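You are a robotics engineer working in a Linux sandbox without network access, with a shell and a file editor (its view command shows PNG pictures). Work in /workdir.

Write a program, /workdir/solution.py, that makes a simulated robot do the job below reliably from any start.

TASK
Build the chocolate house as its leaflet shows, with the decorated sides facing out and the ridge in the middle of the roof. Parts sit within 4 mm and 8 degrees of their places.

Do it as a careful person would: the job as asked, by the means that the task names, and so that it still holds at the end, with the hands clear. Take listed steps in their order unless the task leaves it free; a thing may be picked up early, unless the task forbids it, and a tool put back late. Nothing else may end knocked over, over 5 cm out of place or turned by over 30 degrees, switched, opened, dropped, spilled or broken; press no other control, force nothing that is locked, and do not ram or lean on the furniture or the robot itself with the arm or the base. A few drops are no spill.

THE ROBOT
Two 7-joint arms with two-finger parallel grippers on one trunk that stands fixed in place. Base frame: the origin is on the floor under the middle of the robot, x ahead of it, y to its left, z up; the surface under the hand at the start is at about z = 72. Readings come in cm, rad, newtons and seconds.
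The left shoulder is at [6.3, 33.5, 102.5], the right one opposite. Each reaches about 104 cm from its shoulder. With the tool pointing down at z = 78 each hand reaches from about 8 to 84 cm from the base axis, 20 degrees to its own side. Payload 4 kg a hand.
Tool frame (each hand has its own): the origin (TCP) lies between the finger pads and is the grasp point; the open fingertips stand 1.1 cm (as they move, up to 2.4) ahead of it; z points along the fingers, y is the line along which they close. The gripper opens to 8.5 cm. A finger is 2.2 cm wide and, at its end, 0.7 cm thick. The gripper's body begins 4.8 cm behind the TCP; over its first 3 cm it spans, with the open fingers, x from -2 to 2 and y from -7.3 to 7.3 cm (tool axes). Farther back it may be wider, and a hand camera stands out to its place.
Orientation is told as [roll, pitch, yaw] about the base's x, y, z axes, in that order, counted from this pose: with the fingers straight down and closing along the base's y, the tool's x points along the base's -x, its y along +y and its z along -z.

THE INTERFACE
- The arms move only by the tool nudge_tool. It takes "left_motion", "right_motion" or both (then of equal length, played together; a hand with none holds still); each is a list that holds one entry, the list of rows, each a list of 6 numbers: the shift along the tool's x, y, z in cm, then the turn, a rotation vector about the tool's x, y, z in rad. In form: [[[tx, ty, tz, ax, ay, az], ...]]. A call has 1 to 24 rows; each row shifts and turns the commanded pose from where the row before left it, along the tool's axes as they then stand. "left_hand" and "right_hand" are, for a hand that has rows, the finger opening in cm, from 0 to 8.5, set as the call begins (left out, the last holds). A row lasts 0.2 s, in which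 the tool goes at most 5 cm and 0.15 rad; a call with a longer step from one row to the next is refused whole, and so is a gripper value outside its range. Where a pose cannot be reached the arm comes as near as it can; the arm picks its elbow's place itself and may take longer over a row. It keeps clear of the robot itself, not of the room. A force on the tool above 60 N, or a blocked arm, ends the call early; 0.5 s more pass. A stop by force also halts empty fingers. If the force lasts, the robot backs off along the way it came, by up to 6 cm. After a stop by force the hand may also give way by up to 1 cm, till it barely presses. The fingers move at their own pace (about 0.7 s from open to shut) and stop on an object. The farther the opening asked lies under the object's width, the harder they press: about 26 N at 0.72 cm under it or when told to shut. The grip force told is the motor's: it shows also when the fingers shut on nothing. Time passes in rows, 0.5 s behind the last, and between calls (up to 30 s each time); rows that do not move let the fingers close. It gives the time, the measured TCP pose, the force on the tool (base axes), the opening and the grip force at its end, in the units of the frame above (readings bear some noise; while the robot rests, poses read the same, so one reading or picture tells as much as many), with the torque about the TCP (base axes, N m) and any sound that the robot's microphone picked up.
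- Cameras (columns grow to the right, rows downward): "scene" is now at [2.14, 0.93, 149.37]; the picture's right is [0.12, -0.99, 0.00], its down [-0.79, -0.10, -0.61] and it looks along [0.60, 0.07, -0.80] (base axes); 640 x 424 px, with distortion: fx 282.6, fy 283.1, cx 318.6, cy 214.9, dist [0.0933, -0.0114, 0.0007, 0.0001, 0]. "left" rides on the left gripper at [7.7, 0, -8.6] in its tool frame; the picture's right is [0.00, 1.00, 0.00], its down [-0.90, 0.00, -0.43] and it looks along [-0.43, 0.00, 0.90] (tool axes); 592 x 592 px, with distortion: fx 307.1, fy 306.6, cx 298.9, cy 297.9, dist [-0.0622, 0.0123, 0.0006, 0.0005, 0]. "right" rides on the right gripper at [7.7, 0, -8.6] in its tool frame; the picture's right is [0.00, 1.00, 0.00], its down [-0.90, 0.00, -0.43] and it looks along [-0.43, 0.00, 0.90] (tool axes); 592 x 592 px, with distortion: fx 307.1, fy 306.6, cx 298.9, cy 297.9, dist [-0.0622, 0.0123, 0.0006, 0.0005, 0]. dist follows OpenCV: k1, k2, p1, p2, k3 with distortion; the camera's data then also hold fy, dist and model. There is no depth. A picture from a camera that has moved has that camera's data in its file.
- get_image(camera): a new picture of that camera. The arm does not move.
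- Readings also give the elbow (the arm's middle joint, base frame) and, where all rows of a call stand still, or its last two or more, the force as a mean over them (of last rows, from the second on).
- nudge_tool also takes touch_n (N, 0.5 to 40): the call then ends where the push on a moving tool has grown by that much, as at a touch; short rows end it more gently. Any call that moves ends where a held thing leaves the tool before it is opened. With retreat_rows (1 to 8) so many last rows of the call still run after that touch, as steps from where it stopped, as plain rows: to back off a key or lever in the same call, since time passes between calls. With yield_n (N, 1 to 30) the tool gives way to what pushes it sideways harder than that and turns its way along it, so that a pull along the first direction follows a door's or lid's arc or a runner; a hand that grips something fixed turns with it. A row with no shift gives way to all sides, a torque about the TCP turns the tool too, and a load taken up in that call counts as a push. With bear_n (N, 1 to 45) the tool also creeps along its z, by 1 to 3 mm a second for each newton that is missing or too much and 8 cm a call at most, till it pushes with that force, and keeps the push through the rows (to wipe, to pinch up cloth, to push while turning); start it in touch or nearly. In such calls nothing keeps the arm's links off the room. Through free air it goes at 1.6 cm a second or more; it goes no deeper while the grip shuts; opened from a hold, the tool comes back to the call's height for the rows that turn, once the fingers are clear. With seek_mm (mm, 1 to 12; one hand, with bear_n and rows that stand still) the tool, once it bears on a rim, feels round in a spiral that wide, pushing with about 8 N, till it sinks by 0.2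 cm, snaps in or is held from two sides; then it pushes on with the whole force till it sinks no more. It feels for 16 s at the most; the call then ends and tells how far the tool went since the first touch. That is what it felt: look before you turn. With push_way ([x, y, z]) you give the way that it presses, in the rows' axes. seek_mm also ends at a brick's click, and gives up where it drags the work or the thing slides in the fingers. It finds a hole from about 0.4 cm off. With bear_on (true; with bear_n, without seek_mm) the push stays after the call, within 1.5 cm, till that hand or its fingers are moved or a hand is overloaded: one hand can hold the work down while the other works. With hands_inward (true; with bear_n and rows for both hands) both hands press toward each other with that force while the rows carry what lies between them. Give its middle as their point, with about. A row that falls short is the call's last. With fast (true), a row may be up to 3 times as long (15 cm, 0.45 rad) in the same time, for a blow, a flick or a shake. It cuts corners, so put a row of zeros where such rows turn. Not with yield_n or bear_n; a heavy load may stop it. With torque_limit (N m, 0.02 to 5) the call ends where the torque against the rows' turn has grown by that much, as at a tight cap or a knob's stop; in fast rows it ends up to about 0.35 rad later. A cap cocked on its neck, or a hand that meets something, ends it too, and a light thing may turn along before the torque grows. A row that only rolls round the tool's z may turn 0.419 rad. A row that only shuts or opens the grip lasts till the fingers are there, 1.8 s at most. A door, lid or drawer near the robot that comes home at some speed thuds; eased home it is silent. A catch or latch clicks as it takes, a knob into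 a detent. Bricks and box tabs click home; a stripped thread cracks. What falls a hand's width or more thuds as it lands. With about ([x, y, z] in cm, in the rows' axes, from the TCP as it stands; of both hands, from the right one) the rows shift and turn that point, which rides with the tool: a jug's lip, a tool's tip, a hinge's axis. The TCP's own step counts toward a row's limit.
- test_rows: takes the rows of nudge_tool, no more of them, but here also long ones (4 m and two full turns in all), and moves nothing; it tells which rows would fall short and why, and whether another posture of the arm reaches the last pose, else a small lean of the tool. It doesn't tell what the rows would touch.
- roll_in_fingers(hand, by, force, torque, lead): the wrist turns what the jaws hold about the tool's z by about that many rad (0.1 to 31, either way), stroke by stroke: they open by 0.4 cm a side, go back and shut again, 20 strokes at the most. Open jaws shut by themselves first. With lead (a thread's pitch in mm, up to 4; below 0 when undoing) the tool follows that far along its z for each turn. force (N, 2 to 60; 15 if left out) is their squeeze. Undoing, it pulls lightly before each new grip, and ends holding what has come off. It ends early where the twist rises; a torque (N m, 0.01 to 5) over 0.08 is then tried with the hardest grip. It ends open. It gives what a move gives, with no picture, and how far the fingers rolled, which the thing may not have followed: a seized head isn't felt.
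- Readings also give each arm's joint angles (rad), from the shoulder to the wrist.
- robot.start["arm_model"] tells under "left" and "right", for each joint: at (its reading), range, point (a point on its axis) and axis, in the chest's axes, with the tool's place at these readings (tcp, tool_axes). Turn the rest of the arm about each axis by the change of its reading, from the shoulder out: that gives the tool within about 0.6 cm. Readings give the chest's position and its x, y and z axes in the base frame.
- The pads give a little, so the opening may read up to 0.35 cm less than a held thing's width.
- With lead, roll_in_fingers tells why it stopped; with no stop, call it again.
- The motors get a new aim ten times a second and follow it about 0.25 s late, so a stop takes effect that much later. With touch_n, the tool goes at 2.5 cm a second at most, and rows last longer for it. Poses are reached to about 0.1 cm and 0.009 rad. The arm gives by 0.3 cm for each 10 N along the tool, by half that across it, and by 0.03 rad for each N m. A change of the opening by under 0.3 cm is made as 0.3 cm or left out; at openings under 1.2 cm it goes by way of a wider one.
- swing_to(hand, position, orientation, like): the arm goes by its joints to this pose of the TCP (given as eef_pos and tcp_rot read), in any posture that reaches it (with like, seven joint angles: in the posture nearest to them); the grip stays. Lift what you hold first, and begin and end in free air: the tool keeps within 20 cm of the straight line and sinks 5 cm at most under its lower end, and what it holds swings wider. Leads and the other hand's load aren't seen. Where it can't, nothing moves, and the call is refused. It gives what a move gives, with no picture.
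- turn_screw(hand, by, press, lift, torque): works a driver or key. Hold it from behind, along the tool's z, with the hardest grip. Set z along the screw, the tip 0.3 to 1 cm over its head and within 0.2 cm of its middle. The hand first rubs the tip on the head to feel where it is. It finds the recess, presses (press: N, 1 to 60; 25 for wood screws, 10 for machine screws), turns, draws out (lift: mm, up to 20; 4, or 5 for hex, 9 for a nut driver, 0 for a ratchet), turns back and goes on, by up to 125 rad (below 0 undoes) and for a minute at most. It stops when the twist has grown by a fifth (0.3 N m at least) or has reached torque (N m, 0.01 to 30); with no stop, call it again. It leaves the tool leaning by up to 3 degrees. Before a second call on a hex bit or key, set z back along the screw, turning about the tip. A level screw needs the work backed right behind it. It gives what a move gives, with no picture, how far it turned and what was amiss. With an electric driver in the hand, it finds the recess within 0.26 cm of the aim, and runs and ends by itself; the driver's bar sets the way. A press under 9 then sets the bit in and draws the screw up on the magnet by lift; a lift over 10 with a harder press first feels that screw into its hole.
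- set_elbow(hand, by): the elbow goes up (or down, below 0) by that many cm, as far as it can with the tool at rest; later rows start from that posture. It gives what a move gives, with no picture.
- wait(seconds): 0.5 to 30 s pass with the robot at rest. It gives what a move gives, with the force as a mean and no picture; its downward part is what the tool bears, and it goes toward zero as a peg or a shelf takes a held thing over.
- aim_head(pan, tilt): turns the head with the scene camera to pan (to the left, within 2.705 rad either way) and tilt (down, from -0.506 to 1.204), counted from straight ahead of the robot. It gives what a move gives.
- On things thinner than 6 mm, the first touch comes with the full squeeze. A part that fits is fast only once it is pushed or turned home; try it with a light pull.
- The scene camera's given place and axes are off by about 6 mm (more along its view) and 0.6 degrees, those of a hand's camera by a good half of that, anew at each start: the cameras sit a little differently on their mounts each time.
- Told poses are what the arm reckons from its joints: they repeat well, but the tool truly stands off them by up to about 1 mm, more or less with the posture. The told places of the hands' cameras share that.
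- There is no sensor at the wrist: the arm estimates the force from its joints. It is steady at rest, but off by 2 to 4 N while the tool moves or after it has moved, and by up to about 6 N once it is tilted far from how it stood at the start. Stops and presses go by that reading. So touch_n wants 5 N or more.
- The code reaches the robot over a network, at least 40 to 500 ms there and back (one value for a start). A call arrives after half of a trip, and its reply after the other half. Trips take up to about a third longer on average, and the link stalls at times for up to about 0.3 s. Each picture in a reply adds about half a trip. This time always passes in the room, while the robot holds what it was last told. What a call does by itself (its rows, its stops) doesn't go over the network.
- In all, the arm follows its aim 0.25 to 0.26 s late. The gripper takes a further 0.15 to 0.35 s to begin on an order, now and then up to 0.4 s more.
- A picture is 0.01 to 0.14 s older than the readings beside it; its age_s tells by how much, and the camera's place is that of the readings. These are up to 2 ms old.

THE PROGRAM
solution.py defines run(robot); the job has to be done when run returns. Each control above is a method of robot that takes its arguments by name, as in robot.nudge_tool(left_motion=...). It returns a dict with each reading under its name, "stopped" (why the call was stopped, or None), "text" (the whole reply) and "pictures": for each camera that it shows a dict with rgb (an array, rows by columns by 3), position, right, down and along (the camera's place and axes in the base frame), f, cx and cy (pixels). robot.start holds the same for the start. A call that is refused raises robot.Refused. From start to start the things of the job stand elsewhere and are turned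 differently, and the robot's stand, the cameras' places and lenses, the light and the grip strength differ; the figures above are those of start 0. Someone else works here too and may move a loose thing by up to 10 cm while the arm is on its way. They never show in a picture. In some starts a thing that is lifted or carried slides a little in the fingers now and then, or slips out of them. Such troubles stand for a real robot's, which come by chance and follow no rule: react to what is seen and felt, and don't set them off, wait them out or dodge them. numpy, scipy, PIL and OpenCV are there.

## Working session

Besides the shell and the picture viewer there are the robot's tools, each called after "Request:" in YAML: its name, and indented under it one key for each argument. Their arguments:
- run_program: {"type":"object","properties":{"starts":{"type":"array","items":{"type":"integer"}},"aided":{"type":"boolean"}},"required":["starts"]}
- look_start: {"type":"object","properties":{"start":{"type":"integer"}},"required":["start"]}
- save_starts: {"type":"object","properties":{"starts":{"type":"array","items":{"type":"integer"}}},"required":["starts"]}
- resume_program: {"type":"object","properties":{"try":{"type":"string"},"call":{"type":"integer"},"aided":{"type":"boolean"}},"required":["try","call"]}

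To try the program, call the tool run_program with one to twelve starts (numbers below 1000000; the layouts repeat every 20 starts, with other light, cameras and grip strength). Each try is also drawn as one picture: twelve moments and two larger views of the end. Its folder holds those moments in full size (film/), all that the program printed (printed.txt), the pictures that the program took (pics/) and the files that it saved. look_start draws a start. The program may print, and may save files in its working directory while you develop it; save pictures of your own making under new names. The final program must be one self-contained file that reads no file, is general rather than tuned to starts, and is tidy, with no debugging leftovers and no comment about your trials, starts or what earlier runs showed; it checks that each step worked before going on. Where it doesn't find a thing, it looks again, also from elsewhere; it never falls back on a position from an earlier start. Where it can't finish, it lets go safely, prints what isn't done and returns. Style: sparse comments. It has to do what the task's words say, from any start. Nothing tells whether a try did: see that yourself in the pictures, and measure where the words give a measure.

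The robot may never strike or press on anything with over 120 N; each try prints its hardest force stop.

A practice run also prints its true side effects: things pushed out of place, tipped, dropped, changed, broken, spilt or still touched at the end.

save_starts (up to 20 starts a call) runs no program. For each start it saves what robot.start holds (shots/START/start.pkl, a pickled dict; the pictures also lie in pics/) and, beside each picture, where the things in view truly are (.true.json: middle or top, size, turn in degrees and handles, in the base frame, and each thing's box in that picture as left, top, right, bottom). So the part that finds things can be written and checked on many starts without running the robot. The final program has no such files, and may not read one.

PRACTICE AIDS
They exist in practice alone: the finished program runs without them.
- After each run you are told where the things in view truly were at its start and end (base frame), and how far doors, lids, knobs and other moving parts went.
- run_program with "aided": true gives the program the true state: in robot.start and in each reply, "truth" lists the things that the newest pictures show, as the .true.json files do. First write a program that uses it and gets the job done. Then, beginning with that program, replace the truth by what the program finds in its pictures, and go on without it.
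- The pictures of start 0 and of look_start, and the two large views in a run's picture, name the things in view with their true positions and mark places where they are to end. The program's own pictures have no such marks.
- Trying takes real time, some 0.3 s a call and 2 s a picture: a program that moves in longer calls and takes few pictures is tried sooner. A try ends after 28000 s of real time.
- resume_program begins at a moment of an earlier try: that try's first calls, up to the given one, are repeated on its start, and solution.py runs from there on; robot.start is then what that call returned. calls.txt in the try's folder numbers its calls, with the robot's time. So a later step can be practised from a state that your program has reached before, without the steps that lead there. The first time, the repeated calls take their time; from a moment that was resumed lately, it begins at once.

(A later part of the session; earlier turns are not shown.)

View /workdir/v/a.png

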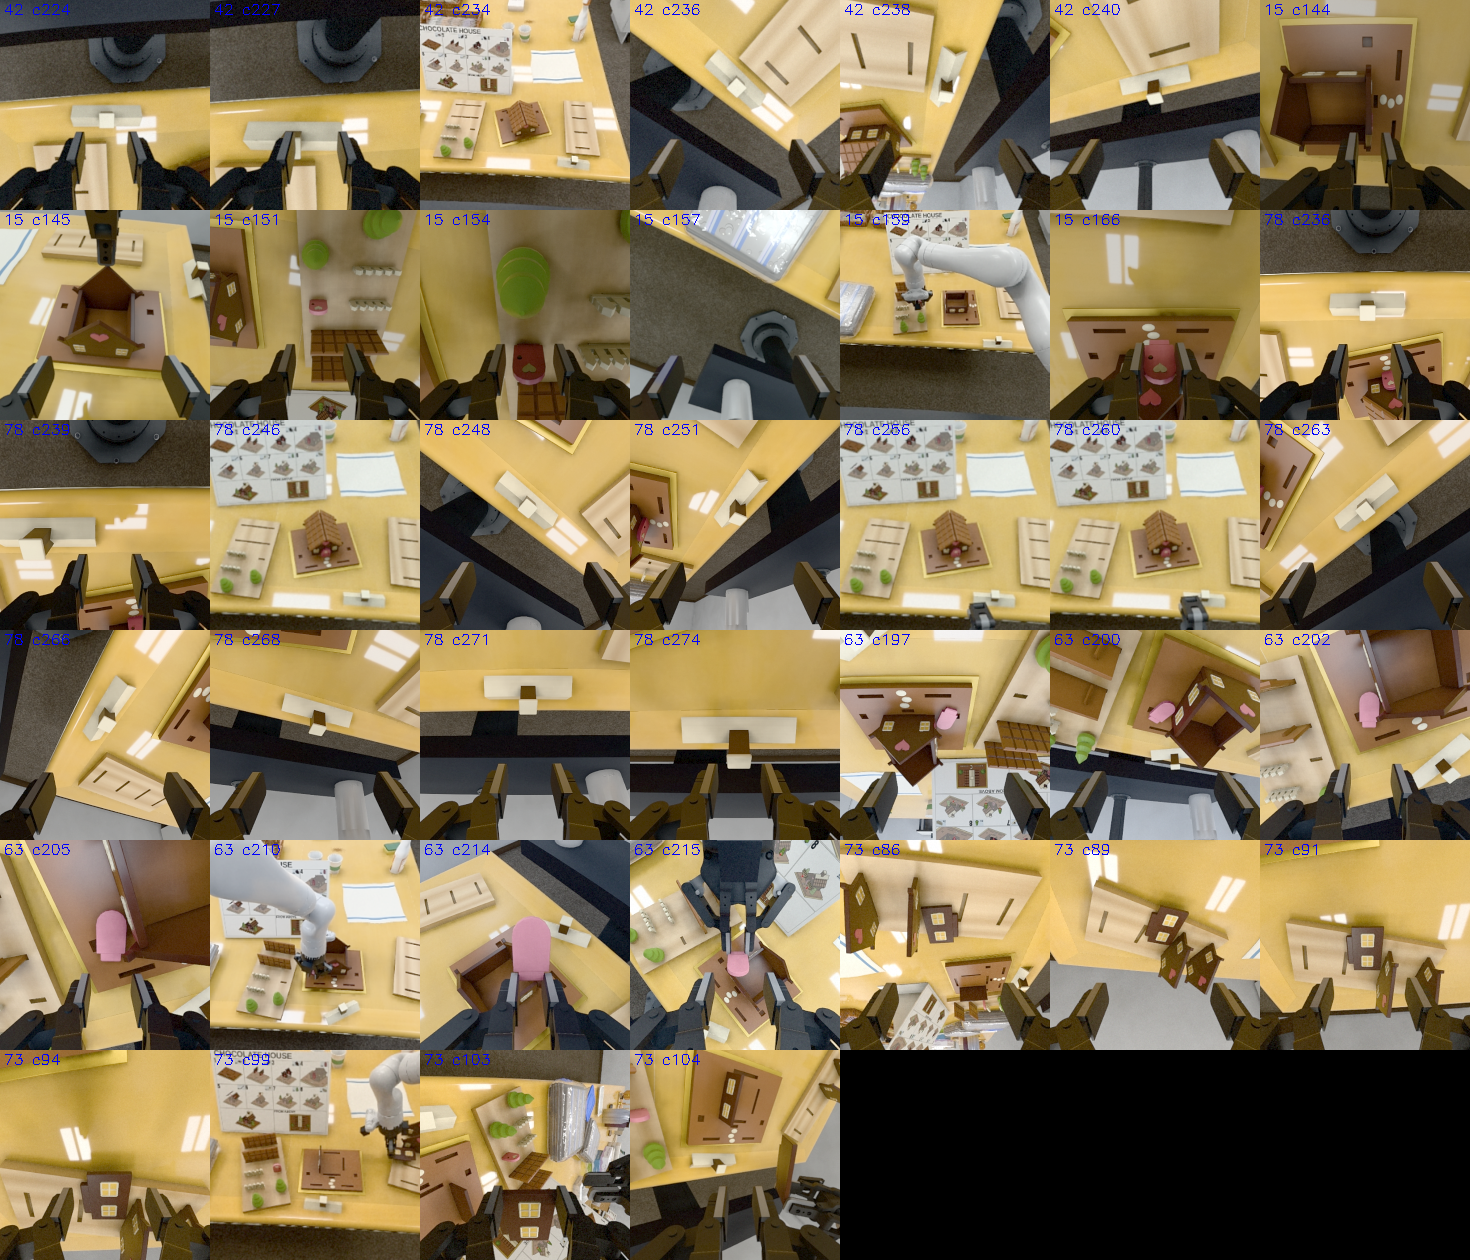

